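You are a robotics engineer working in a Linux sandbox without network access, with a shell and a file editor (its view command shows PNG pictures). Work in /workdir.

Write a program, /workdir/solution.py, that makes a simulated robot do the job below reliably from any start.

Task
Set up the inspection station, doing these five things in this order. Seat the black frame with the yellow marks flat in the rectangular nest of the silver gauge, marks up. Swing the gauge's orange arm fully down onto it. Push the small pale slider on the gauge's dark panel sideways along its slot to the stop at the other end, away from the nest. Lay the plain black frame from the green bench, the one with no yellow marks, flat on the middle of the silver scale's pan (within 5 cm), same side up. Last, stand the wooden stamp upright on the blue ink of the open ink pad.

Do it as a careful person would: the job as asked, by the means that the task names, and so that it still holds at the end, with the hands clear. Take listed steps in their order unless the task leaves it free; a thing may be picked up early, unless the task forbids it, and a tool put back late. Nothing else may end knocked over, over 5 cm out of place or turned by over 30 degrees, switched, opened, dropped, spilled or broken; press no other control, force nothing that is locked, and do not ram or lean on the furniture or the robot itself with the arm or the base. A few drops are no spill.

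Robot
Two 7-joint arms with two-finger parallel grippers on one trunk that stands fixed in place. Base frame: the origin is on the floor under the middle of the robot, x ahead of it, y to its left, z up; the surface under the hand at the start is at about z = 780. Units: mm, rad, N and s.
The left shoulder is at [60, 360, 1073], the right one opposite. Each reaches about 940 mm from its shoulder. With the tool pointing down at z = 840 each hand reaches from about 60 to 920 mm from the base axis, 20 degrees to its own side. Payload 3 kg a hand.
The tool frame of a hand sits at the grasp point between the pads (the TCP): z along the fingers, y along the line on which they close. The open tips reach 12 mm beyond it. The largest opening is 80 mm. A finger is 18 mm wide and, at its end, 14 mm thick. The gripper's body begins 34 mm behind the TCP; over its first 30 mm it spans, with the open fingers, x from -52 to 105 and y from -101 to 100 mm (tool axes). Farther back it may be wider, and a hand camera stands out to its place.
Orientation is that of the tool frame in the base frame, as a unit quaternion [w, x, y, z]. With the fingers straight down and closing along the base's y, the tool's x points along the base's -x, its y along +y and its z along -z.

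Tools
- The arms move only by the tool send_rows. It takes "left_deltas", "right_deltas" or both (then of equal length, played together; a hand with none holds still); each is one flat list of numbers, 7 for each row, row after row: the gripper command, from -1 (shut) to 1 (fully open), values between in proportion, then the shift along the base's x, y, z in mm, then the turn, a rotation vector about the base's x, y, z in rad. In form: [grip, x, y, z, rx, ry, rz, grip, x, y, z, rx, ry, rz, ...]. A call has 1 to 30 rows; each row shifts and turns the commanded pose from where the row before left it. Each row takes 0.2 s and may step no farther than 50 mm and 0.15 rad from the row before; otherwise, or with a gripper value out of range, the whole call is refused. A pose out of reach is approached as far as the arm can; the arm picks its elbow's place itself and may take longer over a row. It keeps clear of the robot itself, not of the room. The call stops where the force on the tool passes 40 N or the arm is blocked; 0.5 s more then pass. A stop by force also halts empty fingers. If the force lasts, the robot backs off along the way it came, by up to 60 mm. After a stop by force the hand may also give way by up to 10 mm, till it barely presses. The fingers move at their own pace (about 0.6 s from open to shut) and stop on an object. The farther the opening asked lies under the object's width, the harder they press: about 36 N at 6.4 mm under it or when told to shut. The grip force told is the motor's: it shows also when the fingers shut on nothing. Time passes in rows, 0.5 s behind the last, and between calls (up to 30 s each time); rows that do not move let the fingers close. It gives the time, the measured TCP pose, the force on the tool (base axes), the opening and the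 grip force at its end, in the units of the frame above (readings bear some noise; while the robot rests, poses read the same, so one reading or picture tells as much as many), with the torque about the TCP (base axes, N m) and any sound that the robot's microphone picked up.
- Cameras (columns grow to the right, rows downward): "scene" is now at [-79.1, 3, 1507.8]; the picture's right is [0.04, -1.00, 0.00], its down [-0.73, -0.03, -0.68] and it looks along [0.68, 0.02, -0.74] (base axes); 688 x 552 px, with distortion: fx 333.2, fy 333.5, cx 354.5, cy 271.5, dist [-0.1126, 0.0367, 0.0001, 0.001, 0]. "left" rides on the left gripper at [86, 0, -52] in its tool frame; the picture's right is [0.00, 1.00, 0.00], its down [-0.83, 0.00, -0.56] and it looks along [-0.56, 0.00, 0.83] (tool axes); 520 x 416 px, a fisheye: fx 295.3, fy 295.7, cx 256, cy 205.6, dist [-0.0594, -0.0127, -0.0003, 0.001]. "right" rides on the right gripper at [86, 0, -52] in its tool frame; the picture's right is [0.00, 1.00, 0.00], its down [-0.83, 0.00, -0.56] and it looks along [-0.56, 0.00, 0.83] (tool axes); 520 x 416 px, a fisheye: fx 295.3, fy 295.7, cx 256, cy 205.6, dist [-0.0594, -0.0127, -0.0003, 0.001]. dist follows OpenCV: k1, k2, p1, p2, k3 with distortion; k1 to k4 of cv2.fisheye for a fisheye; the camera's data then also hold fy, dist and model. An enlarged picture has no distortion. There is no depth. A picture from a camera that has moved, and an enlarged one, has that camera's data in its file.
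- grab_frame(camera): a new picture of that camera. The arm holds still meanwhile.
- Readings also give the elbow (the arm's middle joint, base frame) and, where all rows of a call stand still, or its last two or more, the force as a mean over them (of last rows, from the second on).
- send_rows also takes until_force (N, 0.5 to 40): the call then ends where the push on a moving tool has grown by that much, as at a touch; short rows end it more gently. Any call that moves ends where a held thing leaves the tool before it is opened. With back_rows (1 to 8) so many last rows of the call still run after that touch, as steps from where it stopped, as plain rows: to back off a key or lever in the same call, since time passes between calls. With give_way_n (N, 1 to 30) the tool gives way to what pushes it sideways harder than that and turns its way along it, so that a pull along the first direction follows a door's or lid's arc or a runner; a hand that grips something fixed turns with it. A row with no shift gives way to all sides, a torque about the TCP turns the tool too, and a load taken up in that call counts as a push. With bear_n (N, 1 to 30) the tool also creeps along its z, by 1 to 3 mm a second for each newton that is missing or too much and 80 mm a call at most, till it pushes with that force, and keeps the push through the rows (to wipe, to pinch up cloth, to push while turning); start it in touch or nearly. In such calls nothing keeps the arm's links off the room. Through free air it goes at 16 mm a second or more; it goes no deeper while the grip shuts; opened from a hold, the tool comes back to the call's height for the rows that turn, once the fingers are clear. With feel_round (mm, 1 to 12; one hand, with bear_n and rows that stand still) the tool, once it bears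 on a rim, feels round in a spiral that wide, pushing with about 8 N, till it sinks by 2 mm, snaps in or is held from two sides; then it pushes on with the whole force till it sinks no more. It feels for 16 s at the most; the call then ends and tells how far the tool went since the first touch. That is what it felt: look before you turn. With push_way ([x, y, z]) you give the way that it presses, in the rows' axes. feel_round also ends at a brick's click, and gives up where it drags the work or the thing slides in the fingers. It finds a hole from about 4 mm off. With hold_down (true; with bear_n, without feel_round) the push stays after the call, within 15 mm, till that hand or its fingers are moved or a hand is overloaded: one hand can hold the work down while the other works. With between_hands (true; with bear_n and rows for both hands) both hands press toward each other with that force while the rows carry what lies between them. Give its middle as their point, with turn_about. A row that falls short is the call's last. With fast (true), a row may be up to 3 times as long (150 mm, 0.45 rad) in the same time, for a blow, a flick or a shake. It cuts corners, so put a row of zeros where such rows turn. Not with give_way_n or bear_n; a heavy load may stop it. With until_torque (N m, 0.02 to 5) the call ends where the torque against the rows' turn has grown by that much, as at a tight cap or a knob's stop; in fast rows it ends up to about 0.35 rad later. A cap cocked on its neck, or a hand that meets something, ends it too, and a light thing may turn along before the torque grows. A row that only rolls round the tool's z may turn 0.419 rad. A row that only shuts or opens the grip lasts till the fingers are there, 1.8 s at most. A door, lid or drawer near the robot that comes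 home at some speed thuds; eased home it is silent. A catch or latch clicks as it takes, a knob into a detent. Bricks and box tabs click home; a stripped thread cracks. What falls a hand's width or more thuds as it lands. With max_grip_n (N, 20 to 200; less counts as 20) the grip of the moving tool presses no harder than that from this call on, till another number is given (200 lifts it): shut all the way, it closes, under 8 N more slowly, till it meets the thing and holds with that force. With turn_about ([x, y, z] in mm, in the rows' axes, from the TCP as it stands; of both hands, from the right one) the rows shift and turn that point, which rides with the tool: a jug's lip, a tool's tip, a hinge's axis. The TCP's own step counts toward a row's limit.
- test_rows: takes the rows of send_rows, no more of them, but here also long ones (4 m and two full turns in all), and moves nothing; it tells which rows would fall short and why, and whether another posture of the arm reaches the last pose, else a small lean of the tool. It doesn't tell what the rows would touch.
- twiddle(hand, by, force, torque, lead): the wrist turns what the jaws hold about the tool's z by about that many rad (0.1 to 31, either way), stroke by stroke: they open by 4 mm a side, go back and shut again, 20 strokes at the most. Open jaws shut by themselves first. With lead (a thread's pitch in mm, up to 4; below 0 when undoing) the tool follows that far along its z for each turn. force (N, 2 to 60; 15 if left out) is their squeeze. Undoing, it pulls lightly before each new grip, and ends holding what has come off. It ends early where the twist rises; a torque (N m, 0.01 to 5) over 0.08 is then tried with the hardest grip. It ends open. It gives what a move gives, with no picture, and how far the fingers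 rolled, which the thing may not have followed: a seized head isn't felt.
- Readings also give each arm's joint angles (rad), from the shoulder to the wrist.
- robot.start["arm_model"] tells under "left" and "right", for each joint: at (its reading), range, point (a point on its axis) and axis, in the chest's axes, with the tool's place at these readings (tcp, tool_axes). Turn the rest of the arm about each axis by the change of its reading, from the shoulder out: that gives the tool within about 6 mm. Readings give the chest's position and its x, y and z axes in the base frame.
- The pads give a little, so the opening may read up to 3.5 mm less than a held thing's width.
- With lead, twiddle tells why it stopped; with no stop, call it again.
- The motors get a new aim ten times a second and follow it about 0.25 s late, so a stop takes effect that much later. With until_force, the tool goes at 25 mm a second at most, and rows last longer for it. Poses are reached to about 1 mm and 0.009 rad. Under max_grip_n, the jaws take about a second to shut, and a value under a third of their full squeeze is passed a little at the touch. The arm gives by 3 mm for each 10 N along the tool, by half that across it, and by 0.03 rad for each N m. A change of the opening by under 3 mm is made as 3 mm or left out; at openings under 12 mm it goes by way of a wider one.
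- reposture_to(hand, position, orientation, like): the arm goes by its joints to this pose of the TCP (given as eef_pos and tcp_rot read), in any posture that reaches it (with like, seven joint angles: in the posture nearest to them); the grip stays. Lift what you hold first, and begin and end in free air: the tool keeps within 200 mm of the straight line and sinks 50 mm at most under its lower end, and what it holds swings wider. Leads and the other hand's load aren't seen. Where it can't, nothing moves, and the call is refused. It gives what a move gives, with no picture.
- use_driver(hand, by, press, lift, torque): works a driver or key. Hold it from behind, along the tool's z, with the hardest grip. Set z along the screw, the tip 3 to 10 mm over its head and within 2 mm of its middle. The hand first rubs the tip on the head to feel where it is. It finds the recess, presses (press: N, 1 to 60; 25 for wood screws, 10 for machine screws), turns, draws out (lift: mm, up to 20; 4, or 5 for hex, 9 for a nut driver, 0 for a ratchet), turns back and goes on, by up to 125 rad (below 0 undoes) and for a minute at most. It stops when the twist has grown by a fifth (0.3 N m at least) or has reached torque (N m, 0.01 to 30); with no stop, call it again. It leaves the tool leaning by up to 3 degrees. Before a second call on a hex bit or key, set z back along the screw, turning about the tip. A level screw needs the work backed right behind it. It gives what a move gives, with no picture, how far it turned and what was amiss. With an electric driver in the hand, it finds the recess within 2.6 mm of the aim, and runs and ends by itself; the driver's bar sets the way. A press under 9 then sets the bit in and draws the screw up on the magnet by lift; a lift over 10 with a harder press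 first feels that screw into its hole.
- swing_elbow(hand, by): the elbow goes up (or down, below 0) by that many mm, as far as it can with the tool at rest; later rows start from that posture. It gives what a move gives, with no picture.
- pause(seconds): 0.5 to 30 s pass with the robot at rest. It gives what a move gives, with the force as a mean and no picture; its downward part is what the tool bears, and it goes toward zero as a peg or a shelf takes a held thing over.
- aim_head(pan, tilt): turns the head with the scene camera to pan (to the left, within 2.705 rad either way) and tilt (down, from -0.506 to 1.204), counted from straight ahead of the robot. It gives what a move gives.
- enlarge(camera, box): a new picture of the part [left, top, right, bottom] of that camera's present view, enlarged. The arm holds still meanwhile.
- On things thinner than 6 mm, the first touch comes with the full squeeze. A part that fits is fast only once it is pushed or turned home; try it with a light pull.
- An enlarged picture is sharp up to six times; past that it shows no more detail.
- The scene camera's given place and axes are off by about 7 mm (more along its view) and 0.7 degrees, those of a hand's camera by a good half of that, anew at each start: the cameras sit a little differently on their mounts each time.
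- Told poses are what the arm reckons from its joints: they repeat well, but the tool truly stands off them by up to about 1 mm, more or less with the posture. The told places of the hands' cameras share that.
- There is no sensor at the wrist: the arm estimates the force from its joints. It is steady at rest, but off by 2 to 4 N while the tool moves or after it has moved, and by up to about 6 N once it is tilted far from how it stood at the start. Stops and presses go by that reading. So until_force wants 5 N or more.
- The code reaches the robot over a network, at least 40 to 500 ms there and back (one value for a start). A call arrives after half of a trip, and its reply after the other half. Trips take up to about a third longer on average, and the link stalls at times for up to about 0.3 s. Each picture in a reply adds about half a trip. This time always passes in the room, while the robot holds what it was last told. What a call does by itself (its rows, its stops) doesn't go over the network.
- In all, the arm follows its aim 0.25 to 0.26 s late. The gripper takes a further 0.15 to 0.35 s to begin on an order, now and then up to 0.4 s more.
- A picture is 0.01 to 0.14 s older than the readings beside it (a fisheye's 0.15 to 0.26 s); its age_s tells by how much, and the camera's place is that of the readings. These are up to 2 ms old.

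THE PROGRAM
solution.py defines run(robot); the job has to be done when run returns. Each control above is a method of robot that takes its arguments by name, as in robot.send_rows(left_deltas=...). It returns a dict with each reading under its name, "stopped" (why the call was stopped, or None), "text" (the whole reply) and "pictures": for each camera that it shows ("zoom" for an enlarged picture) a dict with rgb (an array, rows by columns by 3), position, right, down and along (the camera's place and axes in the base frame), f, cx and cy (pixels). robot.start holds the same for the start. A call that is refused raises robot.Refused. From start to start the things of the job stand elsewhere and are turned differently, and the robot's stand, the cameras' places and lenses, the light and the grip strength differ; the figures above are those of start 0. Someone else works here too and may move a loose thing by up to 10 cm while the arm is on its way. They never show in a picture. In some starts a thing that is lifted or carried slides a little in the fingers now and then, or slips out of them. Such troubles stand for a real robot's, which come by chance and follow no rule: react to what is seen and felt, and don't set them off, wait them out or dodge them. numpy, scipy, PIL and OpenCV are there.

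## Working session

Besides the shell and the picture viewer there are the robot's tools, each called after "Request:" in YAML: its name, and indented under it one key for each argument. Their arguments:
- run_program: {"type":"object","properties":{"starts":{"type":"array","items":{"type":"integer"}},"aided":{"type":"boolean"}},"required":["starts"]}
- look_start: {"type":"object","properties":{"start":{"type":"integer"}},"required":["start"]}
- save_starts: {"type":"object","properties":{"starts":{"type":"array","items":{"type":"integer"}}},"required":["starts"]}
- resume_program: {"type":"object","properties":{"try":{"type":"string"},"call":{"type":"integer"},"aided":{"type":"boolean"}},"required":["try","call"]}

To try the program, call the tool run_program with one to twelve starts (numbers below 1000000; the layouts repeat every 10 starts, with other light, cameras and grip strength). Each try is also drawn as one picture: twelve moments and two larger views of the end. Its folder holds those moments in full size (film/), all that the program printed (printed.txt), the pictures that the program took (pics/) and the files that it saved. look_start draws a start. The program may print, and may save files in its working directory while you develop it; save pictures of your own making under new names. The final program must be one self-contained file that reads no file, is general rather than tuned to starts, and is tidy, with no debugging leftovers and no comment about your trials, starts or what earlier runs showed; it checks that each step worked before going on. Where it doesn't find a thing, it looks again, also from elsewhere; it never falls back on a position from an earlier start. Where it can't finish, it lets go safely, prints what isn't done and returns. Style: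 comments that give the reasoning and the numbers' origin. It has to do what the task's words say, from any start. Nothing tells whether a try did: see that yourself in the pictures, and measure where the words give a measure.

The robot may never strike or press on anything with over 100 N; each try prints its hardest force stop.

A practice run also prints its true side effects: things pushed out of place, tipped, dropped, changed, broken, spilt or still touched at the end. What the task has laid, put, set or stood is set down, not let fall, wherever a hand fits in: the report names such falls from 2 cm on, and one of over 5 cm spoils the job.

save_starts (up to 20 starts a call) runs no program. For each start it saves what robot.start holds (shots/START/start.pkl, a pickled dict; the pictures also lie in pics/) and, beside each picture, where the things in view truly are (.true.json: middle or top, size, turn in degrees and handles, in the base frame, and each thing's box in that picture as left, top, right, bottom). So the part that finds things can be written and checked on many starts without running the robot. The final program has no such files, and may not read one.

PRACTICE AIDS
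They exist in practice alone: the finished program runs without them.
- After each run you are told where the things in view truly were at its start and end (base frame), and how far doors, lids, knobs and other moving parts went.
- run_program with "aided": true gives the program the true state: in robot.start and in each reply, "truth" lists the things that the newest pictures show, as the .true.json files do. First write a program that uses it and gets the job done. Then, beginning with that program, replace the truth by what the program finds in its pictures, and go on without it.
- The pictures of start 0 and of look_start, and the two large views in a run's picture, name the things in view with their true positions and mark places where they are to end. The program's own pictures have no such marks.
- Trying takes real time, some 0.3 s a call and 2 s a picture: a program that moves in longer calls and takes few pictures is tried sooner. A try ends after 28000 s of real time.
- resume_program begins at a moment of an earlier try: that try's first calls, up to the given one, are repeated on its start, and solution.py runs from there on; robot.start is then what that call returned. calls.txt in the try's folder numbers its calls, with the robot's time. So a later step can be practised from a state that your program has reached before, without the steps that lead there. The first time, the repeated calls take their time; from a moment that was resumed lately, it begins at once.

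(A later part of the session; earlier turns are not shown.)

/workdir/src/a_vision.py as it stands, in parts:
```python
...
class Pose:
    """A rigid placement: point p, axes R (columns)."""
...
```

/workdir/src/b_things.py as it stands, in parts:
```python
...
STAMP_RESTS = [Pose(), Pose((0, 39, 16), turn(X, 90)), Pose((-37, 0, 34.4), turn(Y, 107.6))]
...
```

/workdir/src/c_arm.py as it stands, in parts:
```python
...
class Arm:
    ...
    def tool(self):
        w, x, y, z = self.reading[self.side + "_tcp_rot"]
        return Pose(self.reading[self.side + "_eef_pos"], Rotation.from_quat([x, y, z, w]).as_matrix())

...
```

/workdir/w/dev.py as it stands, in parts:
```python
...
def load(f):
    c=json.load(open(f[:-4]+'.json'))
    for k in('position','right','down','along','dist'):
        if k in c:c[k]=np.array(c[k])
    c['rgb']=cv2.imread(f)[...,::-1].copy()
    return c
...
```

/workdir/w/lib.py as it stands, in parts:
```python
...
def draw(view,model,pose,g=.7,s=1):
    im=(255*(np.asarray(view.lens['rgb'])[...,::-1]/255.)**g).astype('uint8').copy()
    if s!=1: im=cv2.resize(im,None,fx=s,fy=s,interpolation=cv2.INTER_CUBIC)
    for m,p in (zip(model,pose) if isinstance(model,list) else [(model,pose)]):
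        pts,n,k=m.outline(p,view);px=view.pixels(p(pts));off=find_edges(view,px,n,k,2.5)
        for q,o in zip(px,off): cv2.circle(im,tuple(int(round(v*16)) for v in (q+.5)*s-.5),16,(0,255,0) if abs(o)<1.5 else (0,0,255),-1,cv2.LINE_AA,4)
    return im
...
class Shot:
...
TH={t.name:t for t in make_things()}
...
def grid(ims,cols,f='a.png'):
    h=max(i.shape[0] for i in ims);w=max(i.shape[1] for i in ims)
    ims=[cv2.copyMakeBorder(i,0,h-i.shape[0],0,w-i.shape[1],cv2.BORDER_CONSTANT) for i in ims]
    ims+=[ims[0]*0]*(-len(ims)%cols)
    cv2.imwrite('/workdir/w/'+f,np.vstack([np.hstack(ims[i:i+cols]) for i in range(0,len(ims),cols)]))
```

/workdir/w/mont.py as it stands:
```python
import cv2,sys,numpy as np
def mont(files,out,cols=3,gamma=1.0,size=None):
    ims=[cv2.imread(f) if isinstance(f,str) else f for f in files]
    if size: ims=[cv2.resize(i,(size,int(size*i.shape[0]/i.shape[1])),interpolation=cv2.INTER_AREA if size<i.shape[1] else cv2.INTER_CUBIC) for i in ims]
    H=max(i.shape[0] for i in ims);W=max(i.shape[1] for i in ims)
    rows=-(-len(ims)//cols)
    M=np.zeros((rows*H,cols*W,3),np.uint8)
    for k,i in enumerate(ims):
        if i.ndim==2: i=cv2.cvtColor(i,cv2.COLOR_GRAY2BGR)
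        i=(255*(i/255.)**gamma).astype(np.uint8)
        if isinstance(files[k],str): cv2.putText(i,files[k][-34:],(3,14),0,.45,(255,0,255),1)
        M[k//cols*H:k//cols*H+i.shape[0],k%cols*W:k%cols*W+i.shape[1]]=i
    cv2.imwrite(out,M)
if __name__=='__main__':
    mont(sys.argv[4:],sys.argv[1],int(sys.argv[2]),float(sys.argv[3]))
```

Request:
run_program:
  starts: [0,3,6,9,7,1]
  aided: true

```text
start 0: the program ran to its end; ended at 1674 s after 682 calls; force stops 0; side effects: stamp tipped; picture: runs/011_start0/film.png
truly, at the start (base frame, mm): yellow-marked master frame middle [565.0, 70.0, 798.0], turned 162.0 degrees; gauge nest top [785.0, 92.0, 792.0], turned -90.0 degrees; gauge arm middle [922.0, 85.0, 935.0], turned to 85.0 degrees (shut 0.0, open 108.0); gauge switch middle [760.0, -62.0, 833.0], slid to 0.0 (shut 0.0, open 18.0); plastic frame middle [333.0, -229.0, 798.0], turned -39.0 degrees; kitchen scale pan top [838.0, -270.0, 798.0], turned -90.0 degrees; rubber stamp middle [260.0, -40.0, 819.0], turned 94.0 degrees; ink pad top [253.0, 65.0, 794.0], turned 7.0 degrees; offcut tin middle [550.0, 235.0, 797.0], turned -87.0 degrees; plastic offcut middle [515.0, 251.0, 787.0], turned -102.0 degrees; blue wiping cloth middle [565.0, -320.0, 783.0], its own corners [[501.0, -263.0, 781.0], [500.0, -269.0, 783.0], [503.0, -269.0, 784.0], [506.0, -264.0, 786.0]], 27% lying open
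truly, at the end (base frame, mm): yellow-marked master frame middle [565.0, 70.0, 798.0], turned 162.0 degrees; gauge nest top [785.0, 92.0, 792.0], turned -90.0 degrees; gauge arm middle [922.0, 85.0, 935.0], turned to 85.0 degrees (shut 0.0, open 108.0); gauge switch middle [760.0, -62.0, 833.0], slid to 0.0 (shut 0.0, open 18.0); plastic frame middle [333.0, -229.0, 798.0], turned -39.0 degrees; kitchen scale pan top [838.0, -270.0, 798.0], turned -90.0 degrees; rubber stamp middle [273.0, -13.0, 796.0], turned 180.0 degrees; ink pad top [253.0, 65.0, 794.0], turned 7.0 degrees; count key middle [487.0, -509.0, 824.0], slid to -0.0 (shut 0.0, open 5.0); zero key middle [487.0, -534.0, 824.0], slid to -0.0 (shut 0.0, open 5.0); hand brush middle [520.0, -810.0, 919.0], turned -87.0 degrees; black nipper handle middle [556.0, 393.0, 785.0], turned to 20.0 degrees (shut 0.0, open 20.0)
truly, parts that move: gauge arm turns from 0 (shut) to 108 (open) degrees: 85 at the start, 85 to 85 on the way, 85 at the end; gauge switch slides from 0 (shut) to 18 (open) mm: 0 at the start, 0 to 0 on the way, 0 at the end; black nipper handle turns from 0 (shut) to 20 (open) degrees: 20 at the start, 20 to 20 on the way, 20 at the end; count key slides from 0 (shut) to 5 (open) mm: -0 at the start, -0 to -0 on the way, -0 at the end; zero key slides from 0 (shut) to 5 (open) mm: -0 at the start, -0 to -0 on the way, -0 at the end; kitchen scale tare button slides from 0 (shut) to 2 (open) mm: -0 at the start, -0 to -0 on the way, -0 at the end; top drawer slides from 0 (shut) to 380 (open) mm: 0 at the start, 0 to 0 on the way, 0 at the end; middle drawer slides from 0 (shut) to 380 (open) mm: 0 at the start, 0 to 0 on the way, 0 at the end
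Trouble: the stamp may have moved.
Trouble: the ink pad is not where it was.
Trouble: the ink pad is not where it was.
Trouble: the ink pad is not where it was.
Trouble: the ink pad is not where it was.
Trouble: the ink pad is not where it was.
Trouble: the ink pad is not where it was.
Trouble: the ink pad is not where it was.
Trouble: the ink pad is not where it was.
Trouble: the ink pad is not where it was.
Trouble: the ink pad is not where it was.
Trouble: the ink pad is not where it was.
Trouble: the ink pad is not where it was.
Trouble: the ink pad is not where it was.
Trouble: the ink pad is not where it was.

start 3: the program ran to its end; ended at 613 s after 242 calls; force stops 0; side effects: stamp tipped; stamp was dropped, not set down; rubber stamp was let fall 6 cm into its place; picture: runs/011_start3/film.png
truly, at the start (base frame, mm): yellow-marked master frame middle [456.0, -184.0, 798.0], turned 9.0 degrees; gauge nest top [785.0, -108.0, 792.0], turned -90.0 degrees; gauge arm middle [922.0, -115.0, 935.0], turned to 85.0 degrees (shut 0.0, open 108.0); gauge switch middle [760.0, -262.0, 833.0], slid to 0.0 (shut 0.0, open 18.0); plastic frame middle [376.0, -503.0, 798.0], turned -5.0 degrees; kitchen scale pan top [838.0, -470.0, 798.0], turned -90.0 degrees; rubber stamp middle [282.0, -218.0, 819.0], turned 44.0 degrees; ink pad top [293.0, 87.0, 794.0], turned -62.0 degrees; blue wiping cloth middle [565.0, -520.0, 783.0], its own corners [[501.0, -463.0, 781.0], [500.0, -469.0, 783.0], [503.0, -469.0, 784.0], [506.0, -464.0, 786.0]], 27% lying open; plastic offcut middle [500.0, -369.0, 783.0], turned -87.0 degrees; plastic offcut middle [549.0, -345.0, 783.0], turned -23.0 degrees; plastic offcut middle [510.0, -309.0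, 783.0], turned -63.0 degrees; plastic offcut middle [589.0, -319.0, 783.0], turned -39.0 degrees; count key middle [487.0, -709.0, 824.0], slid to -0.0 (shut 0.0, open 5.0); kitchen scale tare button middle [707.0, -544.0, 799.0], slid to -0.0 (shut 0.0, open 2.0); plastic offcut middle [587.0, 51.0, 787.0], turned -69.0 degrees
truly, at the end (base frame, mm): yellow-marked master frame middle [456.0, -184.0, 798.0], turned 9.0 degrees; gauge nest top [785.0, -108.0, 792.0], turned -90.0 degrees; gauge arm middle [922.0, -115.0, 935.0], turned to 85.0 degrees (shut 0.0, open 108.0); gauge switch middle [760.0, -262.0, 833.0], slid to 0.0 (shut 0.0, open 18.0); plastic frame middle [376.0, -503.0, 798.0], turned -5.0 degrees; kitchen scale pan top [838.0, -470.0, 798.0], turned -90.0 degrees; rubber stamp middle [366.0, 92.0, 805.0], turned -66.0 degrees; ink pad top [293.0, 87.0, 794.0], turned -62.0 degrees; stretch film roll middle [580.0, 760.0, 905.0], turned -90.0 degrees; count key middle [487.0, -709.0, 824.0], slid to -0.0 (shut 0.0, open 5.0); blue wiping cloth middle [565.0, -520.0, 783.0], its own corners [[501.0, -463.0, 781.0], [500.0, -469.0, 783.0], [503.0, -469.0, 784.0], [506.0, -464.0, 786.0]], 27% lying open; zero key middle [487.0, -734.0, 824.0], slid to -0.0 (shut 0.0, open 5.0); plastic offcut middle [500.0, -369.0, 783.0], turned -87.0 degrees
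truly, parts that move: gauge arm turns from 0 (shut) to 108 (open) degrees: 85 at the start, 85 to 85 on the way, 85 at the end; gauge switch slides from 0 (shut) to 18 (open) mm: 0 at the start, 0 to 0 on the way, 0 at the end; count key slides from 0 (shut) to 5 (open) mm: -0 at the start, -0 to -0 on the way, -0 at the end; kitchen scale tare button slides from 0 (shut) to 2 (open) mm: -0 at the start, -0 to -0 on the way, -0 at the end; zero key slides from 0 (shut) to 5 (open) mm: -0 at the start, -0 to -0 on the way, -0 at the end; black nipper handle turns from 0 (shut) to 20 (open) degrees: 20 at the start, 20 to 20 on the way, 20 at the end; top drawer slides from 0 (shut) to 380 (open) mm: 0 at the start, 0 to 0 on the way, 0 at the end
Trouble: no hand can take the stamp to the ink pad.
Trouble: no hand can take the stamp to the ink pad.
Trouble: no hand can take the stamp to the ink pad.
Trouble: no hand can take the stamp to the ink pad.
Trouble: no hand can take the stamp to the ink pad.
Trouble: no hand can take the stamp to the ink pad.
Trouble: no hand can take the stamp to the ink pad.
Trouble: no hand can take the stamp to the ink pad.
Trouble: no hand can take the stamp to the ink pad.
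Trouble: no hand can take the stamp to the ink pad.
Trouble: no hand can take the stamp to the ink pad.
Trouble: no hand can take the stamp to the ink pad.
Trouble: no hand can take the stamp to the ink pad.
Trouble: no hand can take the stamp to the ink pad.

start 6: the program ran to its end; ended at 1029 s after 473 calls; force stops 0; side effects: stamp tipped; picture: runs/011_start6/film.png
truly, at the start (base frame, mm): yellow-marked master frame middle [436.0, 61.0, 798.0], turned 91.0 degrees; gauge nest top [785.0, 92.0, 792.0], turned -90.0 degrees; gauge arm middle [922.0, 85.0, 935.0], turned to 85.0 degrees (shut 0.0, open 108.0); gauge switch middle [760.0, -62.0, 833.0], slid to 0.0 (shut 0.0, open 18.0); plastic frame middle [295.0, -274.0, 798.0], turned 55.0 degrees; kitchen scale pan top [838.0, -270.0, 798.0], turned -90.0 degrees; rubber stamp middle [345.0, 211.0, 819.0], turned -118.0 degrees; ink pad top [374.0, 393.0, 794.0], turned 98.0 degrees; plastic offcut middle [515.0, 251.0, 787.0], turned -102.0 degrees; offcut tin middle [550.0, 235.0, 797.0], turned -87.0 degrees; plastic offcut middle [551.0, 251.0, 787.0], turned -85.0 degrees; plastic offcut middle [587.0, 251.0, 787.0], turned -69.0 degrees; sprue nippers middle [563.0, 351.0, 785.0], turned 6.0 degrees; black nipper handle middle [556.0, 393.0, 785.0], turned to 20.0 degrees (shut 0.0, open 20.0); ink pad middle [338.0, 388.0, 788.0], turned 98.0 degrees; plastic offcut middle [549.0, -145.0, 783.0], turned -23.0 degrees
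truly, at the end (base frame, mm): yellow-marked master frame middle [436.0, 61.0, 798.0], turned 91.0 degrees; gauge nest top [785.0, 92.0, 792.0], turned -90.0 degrees; gauge arm middle [922.0, 85.0, 935.0], turned to 85.0 degrees (shut 0.0, open 108.0); gauge switch middle [760.0, -62.0, 833.0], slid to 0.0 (shut 0.0, open 18.0); plastic frame middle [295.0, -274.0, 798.0], turned 55.0 degrees; kitchen scale pan top [838.0, -270.0, 798.0], turned -90.0 degrees; rubber stamp middle [561.0, -21.0, 796.0], turned -90.0 degrees; ink pad top [374.0, 393.0, 794.0], turned 98.0 degrees; count key middle [487.0, -509.0, 824.0], slid to -0.0 (shut 0.0, open 5.0); zero key middle [487.0, -534.0, 824.0], slid to -0.0 (shut 0.0, open 5.0); hand brush middle [520.0, -810.0, 919.0], turned -87.0 degrees; black nipper handle middle [556.0, 393.0, 785.0], turned to 20.0 degrees (shut 0.0, open 20.0); ink pad middle [338.0, 388.0, 788.0], turned 98.0 degrees
truly, parts that move: gauge arm turns from 0 (shut) to 108 (open) degrees: 85 at the start, 85 to 85 on the way, 85 at the end; gauge switch slides from 0 (shut) to 18 (open) mm: 0 at the start, 0 to 0 on the way, 0 at the end; black nipper handle turns from 0 (shut) to 20 (open) degrees: 20 at the start, 20 to 20 on the way, 20 at the end; kitchen scale tare button slides from 0 (shut) to 2 (open) mm: -0 at the start, -0 to -0 on the way, -0 at the end; count key slides from 0 (shut) to 5 (open) mm: -0 at the start, -0 to -0 on the way, -0 at the end; zero key slides from 0 (shut) to 5 (open) mm: -0 at the start, -0 to -0 on the way, -0 at the end; top drawer slides from 0 (shut) to 380 (open) mm: 0 at the start, 0 to 0 on the way, 0 at the end
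Trouble: the stamp met something before it was down.
Trouble: the ink pad is not where it was.
Trouble: the ink pad is not where it was.
Trouble: the ink pad is not where it was.
Trouble: the ink pad is not where it was.
Trouble: the ink pad is not where it was.
Trouble: the ink pad is not where it was.
Trouble: the ink pad is not where it was.
Trouble: the ink pad is not where it was.
Trouble: the ink pad is not where it was.
Trouble: the ink pad is not where it was.
Trouble: the ink pad is not where it was.
Trouble: the ink pad is not where it was.

start 9: the program ran to its end; ended at 465 s after 232 calls; force stops 0; side effects: none; picture: runs/011_start9/film.png
truly, at the start (base frame, mm): yellow-marked master frame middle [553.0, -166.0, 798.0], turned 1.0 degrees; gauge nest top [785.0, -108.0, 792.0], turned -90.0 degrees; gauge arm middle [922.0, -115.0, 935.0], turned to 85.0 degrees (shut 0.0, open 108.0); gauge switch middle [760.0, -262.0, 833.0], slid to 0.0 (shut 0.0, open 18.0); plastic frame middle [344.0, -303.0, 798.0], turned 176.0 degrees; kitchen scale pan top [838.0, -470.0, 798.0], turned -90.0 degrees; rubber stamp middle [296.0, -116.0, 819.0], turned 92.0 degrees; ink pad top [260.0, 238.0, 794.0], turned -121.0 degrees; plastic offcut middle [515.0, 51.0, 787.0], turned -102.0 degrees; offcut tin middle [550.0, 35.0, 797.0], turned -87.0 degrees; sprue nippers middle [563.0, 152.0, 785.0], turned 6.0 degrees; black nipper handle middle [556.0, 193.0, 785.0], turned to 20.0 degrees (shut 0.0, open 20.0); blue wiping cloth middle [565.0, -520.0, 783.0], its own corners [[501.0, -463.0, 781.0], [500.0, -469.0, 783.0], [503.0, -469.0, 784.0], [506.0, -464.0, 786.0]], 27% lying open
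truly, at the end (base frame, mm): yellow-marked master frame middle [553.0, -166.0, 798.0], turned 1.0 degrees; gauge nest top [785.0, -108.0, 792.0], turned -90.0 degrees; gauge arm middle [922.0, -115.0, 935.0], turned to 85.0 degrees (shut 0.0, open 108.0); gauge switch middle [760.0, -262.0, 833.0], slid to 0.0 (shut 0.0, open 18.0); plastic frame middle [344.0, -303.0, 798.0], turned 176.0 degrees; kitchen scale pan top [838.0, -470.0, 798.0], turned -90.0 degrees; rubber stamp middle [259.0, 238.0, 833.0], turned 59.0 degrees; ink pad top [259.0, 239.0, 794.0], turned -121.0 degrees; stretch film roll middle [580.0, 760.0, 905.0], turned -90.0 degrees; count key middle [487.0, -709.0, 824.0], slid to -0.0 (shut 0.0, open 5.0); blue wiping cloth middle [565.0, -520.0, 783.0], its own corners [[501.0, -463.0, 781.0], [500.0, -469.0, 783.0], [503.0, -469.0, 784.0], [506.0, -464.0, 786.0]], 27% lying open; zero key middle [487.0, -734.0, 824.0], slid to -0.0 (shut 0.0, open 5.0)
truly, parts that move: gauge arm turns from 0 (shut) to 108 (open) degrees: 85 at the start, 85 to 85 on the way, 85 at the end; gauge switch slides from 0 (shut) to 18 (open) mm: 0 at the start, 0 to 0 on the way, 0 at the end; black nipper handle turns from 0 (shut) to 20 (open) degrees: 20 at the start, 20 to 20 on the way, 20 at the end; count key slides from 0 (shut) to 5 (open) mm: -0 at the start, -0 to -0 on the way, -0 at the end; zero key slides from 0 (shut) to 5 (open) mm: -0 at the start, -0 to -0 on the way, -0 at the end; top drawer slides from 0 (shut) to 380 (open) mm: 0 at the start, 0 to 0 on the way, 0 at the end; kitchen scale tare button slides from 0 (shut) to 2 (open) mm: -0 at the start, -0 to -0 on the way, -0 at the end; emergency stop knob slides from 0 (shut) to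 7 (open) mm: 0 at the start, 0 to 0 on the way, 0 at the end

start 7: the program ran to its end; ended at 1329 s after 612 calls; force stops 0; side effects: stamp tipped; picture: runs/011_start7/film.png
truly, at the start (base frame, mm): yellow-marked master frame middle [415.0, -296.0, 798.0], turned -92.0 degrees; gauge nest top [785.0, -158.0, 792.0], turned -90.0 degrees; gauge arm middle [922.0, -165.0, 935.0], turned to 85.0 degrees (shut 0.0, open 108.0); gauge switch middle [760.0, -312.0, 833.0], slid to 0.0 (shut 0.0, open 18.0); plastic frame middle [395.0, -535.0, 798.0], turned -179.0 degrees; kitchen scale pan top [838.0, -520.0, 798.0], turned -90.0 degrees; rubber stamp middle [270.0, -202.0, 819.0], turned 49.0 degrees; ink pad top [387.0, -76.0, 794.0], turned -13.0 degrees; plastic offcut middle [587.0, 1.0, 787.0], turned -69.0 degrees; offcut tin middle [550.0, -15.0, 797.0], turned -87.0 degrees; plastic offcut middle [569.0, -27.0, 787.0], turned -83.0 degrees; plastic offcut middle [551.0, 1.0, 787.0], turned -85.0 degrees; sprue nippers middle [563.0, 101.0, 785.0], turned 6.0 degrees; plastic offcut middle [533.0, -27.0, 787.0], turned -85.0 degrees; plastic offcut middle [515.0, 1.0, 787.0], turned -102.0 degrees; black nipper handle middle [556.0, 143.0, 785.0], turned to 20.0 degrees (shut 0.0, open 20.0)
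truly, at the end (base frame, mm): yellow-marked master frame middle [415.0, -296.0, 798.0], turned -92.0 degrees; gauge nest top [785.0, -158.0, 792.0], turned -90.0 degrees; gauge arm middle [922.0, -165.0, 935.0], turned to 85.0 degrees (shut 0.0, open 108.0); gauge switch middle [760.0, -312.0, 833.0], slid to 0.0 (shut 0.0, open 18.0); plastic frame middle [395.0, -535.0, 798.0], turned -179.0 degrees; kitchen scale pan top [838.0, -520.0, 798.0], turned -90.0 degrees; rubber stamp middle [282.0, -22.0, 796.0], turned -89.0 degrees; ink pad top [388.0, -76.0, 794.0], turned -13.0 degrees; stretch film roll middle [580.0, 710.0, 905.0], turned -90.0 degrees; blue wiping cloth middle [565.0, -570.0, 783.0], its own corners [[501.0, -513.0, 781.0], [500.0, -519.0, 783.0], [503.0, -519.0, 784.0], [506.0, -514.0, 786.0]], 27% lying open; emergency stop knob middle [748.0, 575.0, 860.0], slid to 0.0 (shut 0.0, open 7.0)
truly, parts that move: gauge arm turns from 0 (shut) to 108 (open) degrees: 85 at the start, 85 to 85 on the way, 85 at the end; gauge switch slides from 0 (shut) to 18 (open) mm: 0 at the start, 0 to 0 on the way, 0 at the end; black nipper handle turns from 0 (shut) to 20 (open) degrees: 20 at the start, 20 to 20 on the way, 20 at the end; emergency stop knob slides from 0 (shut) to 7 (open) mm: 0 at the start, 0 to 0 on the way, 0 at the end; top drawer slides from 0 (shut) to 380 (open) mm: 0 at the start, 0 to 0 on the way, 0 at the end
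Trouble: the stamp met something before it was down.
Trouble: the stamp may have moved.
Trouble: the stamp may have moved.
Trouble: the hand met something on its way down to the stamp.
Trouble: the stamp met something before it was down.
Trouble: the ink pad is not where it was.
Trouble: the ink pad is not where it was.
Trouble: the ink pad is not where it was.
Trouble: the ink pad is not where it was.
Trouble: the ink pad is not where it was.
Trouble: the ink pad is not where it was.
Trouble: the right arm did not arrive (out of reach).
Trouble: the ink pad is not where it was.
Trouble: the ink pad is not where it was.
Trouble: the ink pad is not where it was.

start 1: the program ran to its end; ended at 1167 s after 426 calls; force stops 0; side effects: stamp tipped; picture: runs/011_start1/film.png
truly, at the start (base frame, mm): yellow-marked master frame middle [581.0, -131.0, 798.0], turned -179.0 degrees; gauge nest top [785.0, -108.0, 792.0], turned -90.0 degrees; gauge arm middle [922.0, -115.0, 935.0], turned to 85.0 degrees (shut 0.0, open 108.0); gauge switch middle [760.0, -262.0, 833.0], slid to 0.0 (shut 0.0, open 18.0); plastic frame middle [315.0, -483.0, 798.0], turned -15.0 degrees; kitchen scale pan top [838.0, -470.0, 798.0], turned -90.0 degrees; rubber stamp middle [449.0, -333.0, 819.0], turned 95.0 degrees; ink pad top [382.0, 0.0, 794.0], turned 8.0 degrees; plastic offcut middle [500.0, -369.0, 783.0], turned -87.0 degrees; plastic offcut middle [510.0, -309.0, 783.0], turned -63.0 degrees; ink pad middle [377.0, 36.0, 788.0], turned 8.0 degrees; blue wiping cloth middle [565.0, -520.0, 783.0], its own corners [[501.0, -463.0, 781.0], [500.0, -469.0, 783.0], [503.0, -469.0, 784.0], [506.0, -464.0, 786.0]], 27% lying open; plastic offcut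 middle [515.0, 51.0, 787.0], turned -102.0 degrees; kitchen scale tare button middle [707.0, -544.0, 799.0], slid to -0.0 (shut 0.0, open 2.0); offcut tin middle [550.0, 35.0, 797.0], turned -87.0 degrees; plastic offcut middle [551.0, 51.0, 787.0], turned -85.0 degrees
truly, at the end (base frame, mm): yellow-marked master frame middle [581.0, -131.0, 798.0], turned -179.0 degrees; gauge nest top [785.0, -108.0, 792.0], turned -90.0 degrees; gauge arm middle [922.0, -115.0, 935.0], turned to 85.0 degrees (shut 0.0, open 108.0); gauge switch middle [760.0, -262.0, 833.0], slid to 0.0 (shut 0.0, open 18.0); plastic frame middle [315.0, -483.0, 798.0], turned -15.0 degrees; kitchen scale pan top [838.0, -470.0, 798.0], turned -90.0 degrees; rubber stamp middle [435.0, -296.0, 796.0], turned 102.0 degrees; ink pad top [382.0, 0.0, 794.0], turned 8.0 degrees; stretch film roll middle [580.0, 760.0, 905.0], turned -90.0 degrees; count key middle [487.0, -709.0, 824.0], slid to -0.0 (shut 0.0, open 5.0); blue wiping cloth middle [565.0, -520.0, 783.0], its own corners [[501.0, -463.0, 781.0], [500.0, -469.0, 783.0], [503.0, -469.0, 784.0], [506.0, -464.0, 786.0]], 27% lying open; zero key middle [487.0, -734.0, 824.0], slid to -0.0 (shut 0.0, open 5.0); plastic offcut middle [500.0, -369.0, 783.0], turned -87.0 degrees
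truly, parts that move: gauge arm turns from 0 (shut) to 108 (open) degrees: 85 at the start, 85 to 85 on the way, 85 at the end; gauge switch slides from 0 (shut) to 18 (open) mm: 0 at the start, 0 to 0 on the way, 0 at the end; kitchen scale tare button slides from 0 (shut) to 2 (open) mm: -0 at the start, -0 to -0 on the way, -0 at the end; count key slides from 0 (shut) to 5 (open) mm: -0 at the start, -0 to -0 on the way, -0 at the end; zero key slides from 0 (shut) to 5 (open) mm: -0 at the start, -0 to -0 on the way, -0 at the end; top drawer slides from 0 (shut) to 380 (open) mm: 0 at the start, 0 to 0 on the way, 0 at the end; black nipper handle turns from 0 (shut) to 20 (open) degrees: 20 at the start, 20 to 20 on the way, 20 at the end; middle drawer slides from 0 (shut) to 380 (open) mm: 0 at the start, 0 to 0 on the way, 0 at the end
Trouble: the ink pad is not where it was.
Trouble: the ink pad is not where it was.
Trouble: the ink pad is not where it was.
Trouble: the ink pad is not where it was.
Trouble: the ink pad is not where it was.
Trouble: the ink pad is not where it was.
Trouble: the ink pad is not where it was.
Trouble: the ink pad is not where it was.
Trouble: the ink pad is not where it was.
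Trouble: the ink pad is not where it was.
Trouble: the ink pad is not where it was.
Trouble: the ink pad is not where it was.
Trouble: the ink pad is not where it was.
Trouble: the ink pad is not where it was.
```

```bash
cd /workdir && for s in 0 1 6 7 3; do echo == $s; grep -E "plan|TROUBLE|DEV|TEST" runs/011_start$s/log.txt | grep -v "look_from_higher" | head -14 | sed -E 's/(.{150}).*/\1/' ; done
```

```text
== 0
[59s #20] plan stamp 4 right pad (0.0 0.0 60.0) from (377.2 58.0 840.0 36.1 -0.0 0.0) to (466.1 65.6 854.0 121.7 -0.0 0.0)
[105s #39] plan stamp 44 right pad (0.0 4.5 62.5) from (469.9 50.2 800.5 -34.9 -40.0 -0.0) to (462.5 65.3 856.5 32.0 50.0 -0.0)
[169s #64] DEV RESULT True 1 (833.0 0.0)
[189s #71] plan stamp 0 right bench (0.0 0.0 60.0) from (467.2 65.7 854.0 33.7 -0.0 0.0) to (387.9 57.1 840.9 32.9 -0.0 0.0)
[250s #98] plan stamp 1 right bench (0.0 4.5 62.5) from (351.9 53.3 800.5 37.0 -0.0 0.0) to (493.1 42.2 800.5 47.8 -0.0 0.0)
[319s #130] plan stamp 4 right bench (-0.0 4.3 61.3) from (489.0 42.7 799.2 43.7 15.2 0.4) to (455.1 47.9 800.3 42.1 -0.0 0.0)
[329s #133] pick TROUBLE the stamp may have moved
[369s #151] plan stamp 4 right bench (-0.2 4.3 61.2) from (489.6 42.7 799.6 44.0 16.4 2.5) to (455.0 47.9 800.3 42.1 -0.0 0.0)
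[437s #183] plan stamp 1 right bench (0.0 4.5 62.5) from (459.9 47.6 800.5 33.4 -0.0 0.0) to (386.5 44.6 800.5 45.4 -0.0 0.0)
[503s #215] plan stamp 48 right bench (0.0 4.5 62.5) from (385.9 44.4 800.5 45.7 10.0 0.0) to (442.2 32.1 842.5 -32.1 -80.0 0.0)
[555s #238] plan stamp 4 right pad (0.0 0.0 60.0) from (438.0 32.4 840.0 56.0 -0.0 0.0) to (466.4 65.6 854.0 121.7 -0.0 0.0)
[614s #261] DEV RESULT True 6 (833.0 0.0)
[634s #268] plan stamp 0 right bench (0.0 0.0 60.0) from (467.1 65.6 854.0 33.6 -0.0 0.0) to (387.9 57.1 840.9 32.9 -0.0 0.0)
[688s #289] plan stamp 31 left pad (0.0 4.5 62.5) from (411.6 -58.5 800.5 -35.1 10.0 0.0) to (356.6 -57.2 856.5 -25.5 -80.0 0.0)
== 1
[58s #20] plan stamp 2 right pad (0.0 0.0 60.0) from (389.7 4.0 840.0 0.9 -0.0 0.0) to (482.8 48.2 854.0 49.5 -0.0 0.0)
[104s #39] plan stamp 27 right pad (0.0 4.5 62.5) from (360.2 8.8 800.5 7.6 10.0 0.0) to (485.6 48.6 856.5 49.3 -80.0 0.0)
[143s #54] put TROUBLE the ink pad is not where it was
[180s #67] plan stamp 27 right pad (0.0 4.5 62.5) from (360.3 9.0 800.5 6.8 10.0 0.0) to (485.6 48.6 856.5 49.3 -80.0 -0.0)
[219s #82] put TROUBLE the ink pad is not where it was
[257s #95] plan stamp 28 right pad (0.0 4.5 62.5) from (359.2 8.9 800.5 7.1 10.0 0.0) to (485.5 48.6 856.5 49.2 -80.0 0.0)
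[296s #110] put TROUBLE the ink pad is not where it was
[334s #123] plan stamp 28 right pad (0.0 4.5 62.5) from (359.5 9.1 800.5 7.0 10.0 0.0) to (485.6 48.6 856.5 49.2 -80.0 0.0)
[373s #138] put TROUBLE the ink pad is not where it was
[410s #151] plan stamp 28 right pad (0.0 4.5 62.5) from (359.5 9.0 800.5 7.0 10.0 0.0) to (485.5 48.6 856.5 49.2 -80.0 0.0)
[448s #166] put TROUBLE the ink pad is not where it was
[493s #180] plan stamp 28 right pad (0.0 4.5 62.5) from (359.8 9.1 800.5 6.3 10.0 0.0) to (485.8 48.6 856.5 49.2 -80.0 0.0)
[532s #195] put TROUBLE the ink pad is not where it was
[570s #208] plan stamp 28 right pad (0.0 4.5 62.5) from (359.1 9.2 800.5 5.4 10.0 0.0) to (485.7 48.6 856.5 49.3 -80.0 0.0)
== 6
[56s #20] plan stamp 9 left pad (0.0 0.0 60.0) from (321.7 -27.6 840.0 0.0 -15.0 -0.0) to (315.9 6.0 854.0 2.7 -15.0 0.0)
[107s #46] plan stamp 8 left bench (21.0 5.0 8.0) from (390.7 -6.7 801.0 -61.1 -0.0 -0.0) to (468.3 -46.7 801.0 -43.3 -0.0 -0.0)
[152s #76] put TROUBLE the stamp met something before it was down
[195s #95] plan stamp 10 left bench (21.0 5.0 8.0) from (391.1 -6.7 801.0 -60.8 -0.0 -0.0) to (668.4 -37.4 801.0 -52.6 -0.0 -0.0)
[246s #120] plan stamp 42 left pad (0.0 4.5 62.5) from (612.9 -38.8 800.5 38.8 10.0 0.0) to (320.1 6.0 856.5 2.7 -80.0 0.0)
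[280s #136] put TROUBLE the ink pad is not where it was
[312s #150] plan stamp 43 left pad (0.0 4.5 62.5) from (613.3 -38.8 800.5 39.9 10.0 0.0) to (320.1 6.0 856.5 2.8 -80.0 0.0)
[346s #166] put TROUBLE the ink pad is not where it was
[378s #180] plan stamp 42 left pad (0.0 4.5 62.5) from (612.7 -38.8 800.5 40.2 10.0 0.0) to (320.4 6.1 856.5 2.6 -80.0 -0.0)
[412s #196] put TROUBLE the ink pad is not where it was
[443s #210] plan stamp 42 left pad (0.0 4.5 62.5) from (611.2 -38.8 800.5 39.3 10.0 0.0) to (319.6 6.1 856.5 2.6 -80.0 -0.0)
[477s #226] put TROUBLE the ink pad is not where it was
[509s #240] plan stamp 42 left pad (0.0 4.5 62.5) from (611.2 -38.8 800.5 40.5 10.0 0.0) to (319.4 6.1 856.5 2.5 -80.0 -0.0)
[543s #256] put TROUBLE the ink pad is not where it was
== 7
[52s #20] plan stamp 19 right pad (0.0 0.0 60.0) from (262.2 36.9 840.0 12.0 -30.0 -0.0) to (432.1 40.9 854.0 -53.6 -30.0 -0.0)
[105s #47] plan stamp 34 left bench (-0.0 4.5 62.1) from (443.7 -54.1 801.6 -4.0 15.5 0.3) to (381.6 -43.9 842.1 -46.1 -80.0 -0.0)
[176s #85] put TROUBLE the stamp met something before it was down
[217s #106] plan stamp 51 left bench (0.1 4.4 61.6) from (443.3 -53.6 801.1 -4.1 21.6 -1.0) to (486.7 -35.9 841.6 35.9 -80.0 0.0)
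[225s #109] pick TROUBLE the stamp may have moved
[256s #127] plan stamp 49 left bench (0.0 4.4 61.6) from (443.4 -53.6 801.3 -4.2 21.3 -0.6) to (497.8 -35.6 841.6 35.6 -80.0 0.0)
[299s #150] plan stamp 4 left pad (0.0 0.0 60.0) from (500.5 -35.6 840.0 36.5 -0.0 0.0) to (544.6 -53.1 854.0 -49.6 -0.0 0.0)
[347s #174] DEV RESULT True 4 (833.0 0.0)
[375s #183] plan stamp 19 right bench (0.0 0.0 60.0) from (434.6 41.0 854.0 35.1 -30.0 0.0) to (249.6 38.8 840.1 6.2 -30.0 0.0)
[415s #204] plan stamp 58 right pad (0.0 4.5 62.1) from (434.8 27.9 803.1 124.3 15.1 -0.4) to (436.3 41.2 856.1 36.2 -80.0 0.0)
[421s #207] pick TROUBLE the stamp may have moved
[456s #225] plan stamp 16 right bench (-20.9 4.9 7.2) from (388.1 33.0 809.7 31.1 -19.7 9.8) to (368.8 58.4 800.9 31.6 -20.7 -0.0)
[467s #230] pick TROUBLE the hand met something on its way down to the stamp
[502s #250] plan stamp 15 left bench (-20.8 5.0 7.3) from (604.5 -57.4 809.1 -61.9 -0.0 -7.6) to (482.0 -40.1 801.0 -49.9 2.6 0.0)
== 3
[54s #20] plan stamp 21 right pad (0.0 0.0 60.0) from (263.0 32.6 840.0 -18.6 -15.0 0.0) to (503.2 62.5 854.0 25.3 -15.0 0.0)
[112s #46] plan TROUBLE no hand can take the stamp to the ink pad
[149s #61] plan TROUBLE no hand can take the stamp to the ink pad
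[187s #76] plan TROUBLE no hand can take the stamp to the ink pad
[225s #91] plan TROUBLE no hand can take the stamp to the ink pad
[263s #106] plan TROUBLE no hand can take the stamp to the ink pad
[301s #121] plan TROUBLE no hand can take the stamp to the ink pad
[339s #136] plan TROUBLE no hand can take the stamp to the ink pad
[377s #151] plan TROUBLE no hand can take the stamp to the ink pad
[415s #166] plan TROUBLE no hand can take the stamp to the ink pad
[453s #181] plan TROUBLE no hand can take the stamp to the ink pad
[491s #196] plan TROUBLE no hand can take the stamp to the ink pad
[529s #211] plan TROUBLE no hand can take the stamp to the ink pad
[568s #226] plan TROUBLE no hand can take the stamp to the ink pad
```

```bash
cd /workdir && sed -n '/#39\] plan/,/#54\] put/p' runs/011_start1/log.txt | cut -c1-150 | tail -12; echo; sed -n '/#46\] plan/,/#76\] put/p' runs/011_start6/log.txt | sed -E 's/stopped in row [0-9]+ \(\w+ hand\): //; s/the force on.*tool got/TOUCH/' | cut -c1-150 | head -16; echo;  sed -n '/#47\] plan/,/#85\] put/p' runs/011_start7/log.txt | sed -E 's/stopped in row [0-9]+ \(\w+ hand\): //; s/the force on.*tool got/TOUCH/' | cut -c1-150 | head -14; grep -E "across|spots" runs/011_start3/log.txt | head -2; sed -n '/#98\] plan/,/#130\] plan/p' runs/011_start0/log.txt | grep -E "inhand|across|spots|rows" | cut -c1-170
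```

```text
[123s #47]   inhand 0.98 0.98 d (0.1 0.1 -0.8 -0.0 0.2) at (474.4 -288.5 820.8 -73.7 90.0) ERR(-1.0 -0.4 -0.2 0.0 1.0) w 30.0
[123s #47]   carry z 900
[135s #50]   inhand 0.98 0.98 d (0.1 0.1 -0.8 -0.0 0.2) at (380.7 -0.2 836.6 7.7 0.4) ERR(-0.0 0.8 1.5 0.7 -0.6) w 30.0
[135s #50]   measure ink pad 0.00 (381.6 0.1 780.0 7.9 0.0) ERR(-0.4 0.1 0.0 -0.1 0.0)
[135s #50]   spot FAILED ink pad
[138s #52]   inhand 0.98 0.98 d (0.1 0.1 -0.8 -0.0 0.2) at (381.1 0.4 937.1 7.7 0.5) ERR(0.4 0.3 2.1 0.7 -0.5) w 30.0
[138s #52]   measure ink pad 0.00 (381.6 0.1 780.0 7.9 0.0) ERR(-0.4 0.1 0.0 -0.1 0.0)
[138s #52]   spot FAILED ink pad
[143s #54]   inhand 0.93 0.93 d (0.1 0.1 -0.8 -0.0 0.2) at (377.5 1.8 937.1 -41.9 0.4) ERR(0.7 0.6 2.1 0.1 -0.6) w 30.0
[143s #54]   measure ink pad 0.00 (381.6 0.1 780.0 7.9 0.0) ERR(-0.4 0.1 0.0 -0.1 0.0)
[143s #54]   spot FAILED ink pad
[143s #54] put TROUBLE the ink pad is not where it was

[107s #46] plan stamp 8 left bench (21.0 5.0 8.0) from (390.7 -6.7 801.0 -61.1 -0.0 -0.0) to (468.3 -46.7 801.0 -43.3 -0.0 -0.0)
[121s #51]   rows left {'until_force': 8} None [448.0, 313.5, 801.1] F [-0.4, 0.4, -0.8] w 30.4 {}
[122s #52]   rows left {'max_grip_n': 200} None [447.9, 313.5, 801.2] F [-0.3, 0.0, -1.0] w 16.9 {}
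[122s #52] pick -> None
[124s #54]   inhand 0.93 0.93 d (-0.0 -0.2 0.3 0.1 0.2) at (447.2 335.9 820.8 -68.2 90.1) ERR(0.0 -0.6 0.8 -0.0 1.1) w 16.9
[124s #54]   carry z 861
[130s #56]   inhand 0.92 0.92 d (-0.0 -0.2 0.3 0.1 0.2) at (389.3 39.6 855.1 -90.1 90.2) ERR(-0.7 -0.3 -0.1 -0.0 0.2) w 16.9
[132s #58]   inhand 0.86 0.85 d (-0.0 -0.2 0.3 0.1 0.2) at (389.5 40.3 817.6 -90.1 90.2) ERR(-0.5 -0.6 0.4 -0.0 0.2) w 16.9
[135s #60]   rows left {'until_force': 8} TOUCH [381.3, 19.1, 817.8] F [-0.9, -0.9, -0.7] w 16.9 {}
[136s #62]   inhand 0.86 0.86 d (-0.0 -0.2 0.3 0.1 0.2) at (388.9 40.0 817.5 -90.1 89.7) ERR(-1.1 -0.9 -0.3 -0.0 0.7) w 16.9
[139s #64]   rows left {'until_force': 8} TOUCH [381.6, 20.8, 817.7] F [0.2, 0.1, -0.1] w 16.9 {}
[141s #66]   inhand 0.83 0.84 d (-0.0 -0.2 0.3 0.1 0.2) at (389.1 42.7 817.8 -89.7 90.2) ERR(-0.9 -0.5 0.7 0.0 0.2) w 16.9
[144s #68]   rows left {'until_force': 8} TOUCH [381.9, 15.7, 817.6] F [-1.5, 0.6, -0.3] w 16.9 {}
[145s #70]   inhand 0.84 0.84 d (-0.0 -0.2 0.3 0.1 0.2) at (389.0 36.7 817.3 -90.1 89.7) ERR(-1.0 -1.2 0.5 -0.0 0.7) w 16.9
[148s #72]   rows left {'until_force': 8} TOUCH [384.3, 18.6, 817.4] F [-0.1, -0.4, -1.0] w 16.9 {}
[149s #74]   inhand 0.88 0.88 d (-0.0 -0.2 0.3 0.1 0.2) at (392.0 40.2 818.1 -90.1 90.1) ERR(0.0 -0.7 0.0 -0.0 0.1) w 16.9

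[105s #47] plan stamp 34 left bench (-0.0 4.5 62.1) from (443.7 -54.1 801.6 -4.0 15.5 0.3) to (381.6 -43.9 842.1 -46.1 -80.0 -0.0)
[127s #54] calib left (-6.6 1.5 -9.5 -0.1 0.0 0.2) ERR(0.1 0.7 0.0 0.1 0.0)
[139s #59]   rows left {'until_force': 8} None [321.0, 4.0, 801.9] F [-0.1, -2.0, 0.3] w 43.9 {}
[141s #60]   rows left {'max_grip_n': 200} None [321.1, 4.0, 801.9] F [-0.1, -1.9, 0.2] w 30.0 {}
[141s #60] pick -> None
[143s #62]   inhand 0.68 0.74 d (1.0 1.8 3.3 -0.7 0.3) at (351.6 -46.1 829.3 -147.4 95.4) ERR(-2.2 2.7 -1.4 0.0 -13.6) w 30.0
[143s #62]   carry z 896
[152s #65]   inhand 0.85 0.85 d (1.0 1.8 3.3 -0.7 0.3) at (335.9 99.6 837.2 -179.9 0.3) ERR(-0.0 1.4 3.2 -0.9 -13.7) w 30.0
[154s #67]   inhand 0.90 0.90 d (1.0 1.8 3.3 -0.7 0.3) at (335.5 100.0 802.1 -179.9 0.2) ERR(-0.5 0.8 3.1 -0.9 -13.8) w 30.0
[158s #69]   rows left {'until_force': 8} TOUCH [335.3, 97.9, 844.9] F [2.3, 1.5, 1.2] w 30.0 {}
[159s #71]   inhand 0.90 0.85 d (1.5 2.5 5.8 -1.1 0.8) at (333.8 98.9 804.4 179.7 0.6) ERR(-0.8 -0.0 5.4 -1.3 -13.4) w 30.0
[163s #73]   rows left {'until_force': 8} TOUCH [335.7, 101.1, 844.5] F [0.7, 1.9, 1.7] w 30.0 {}
[164s #75]   inhand 0.85 0.85 d (1.5 2.5 5.8 -1.1 0.8) at (334.9 103.2 802.0 179.8 0.1) ERR(-0.0 0.2 6.0 -1.2 -13.9) w 30.0
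[167s #77]   rows left {'until_force': 8} TOUCH [335.9, 95.3, 844.5] F [1.6, 2.3, 1.8] w 30.0 {}
[98s #38] across stamp 0.82 free ERR(-0.2 -1.1 1.0 0.0 1.9) dev 6.2 now (381.8 57.7 814.4 -62.2 107.6) ERR(-1.6 -1.4 -2.4 0.0 3.6)
[112s #46] spots (430.0 0.0) (315.0 -35.0) (465.0 115.0) (540.0 -50.0)
[265s #103]   rows right {'until_force': 8} None [270.8, -76.4, 800.3] F [-0.3, 0.7, 0.7] w 43.7 {}
[267s #104]   rows right {'max_grip_n': 200} None [270.7, -76.4, 800.3] F [-0.4, 0.8, 0.8] w 30.0 {}
[269s #106]   inhand 0.68 0.68 d (-0.9 0.7 -0.2 0.0 0.6) at (269.3 -13.8 821.0 0.6 90.0) ERR(-0.3 1.2 0.0 0.0 1.0) w 30.0
[273s #108]   inhand 0.82 0.82 d (-0.9 0.7 -0.2 0.0 0.6) at (425.2 33.7 855.0 0.3 90.2) ERR(-0.6 1.7 0.9 0.0 1.2) w 30.0
[276s #110]   inhand 0.82 0.82 d (-0.9 0.7 -0.2 0.0 0.6) at (425.4 34.1 819.4 0.2 90.4) ERR(-0.5 2.1 -2.8 0.0 -9.6) w 30.0
[280s #112]   rows right {'until_force': 8} stopped in row 4 (right hand): the force on the tool changed by as much as was asked; the commanded pose now lies on the row's
[303s #121] across stamp 0.69 free ERR(-0.2 -0.8 -0.1 0.0 -0.8) dev 17.5 now (423.2 31.7 811.2 -3.6 105.2) ERR(-0.2 -0.8 -0.1 0.0 -0.8)
[319s #129] spots (365.0 0.0) (490.0 -40.0) (430.0 105.0) (480.0 -160.0)
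```

```bash
cd /workdir && cat > w/t14.py <<'E'
from lib import *
ims=[]
for run,n in (('011_start1',52),('011_start6',56),('011_start7',62),('011_start7',67),('011_start3',38),('011_start0',110)):
    s=Shot(run,n);st=TH['stamp'];st.rests=STAMP_RESTS
    p=s.poses['stamp']
    if s.load: p=s.tool@Pose(*s.load[1:])
    ims.append(draw(s.view,[st.model,TH['ink pad'].model],[p,s.poses['ink pad']],s=1))
grid(ims,3)
E
python3 w/t14.py
```

```text
(no output)
```

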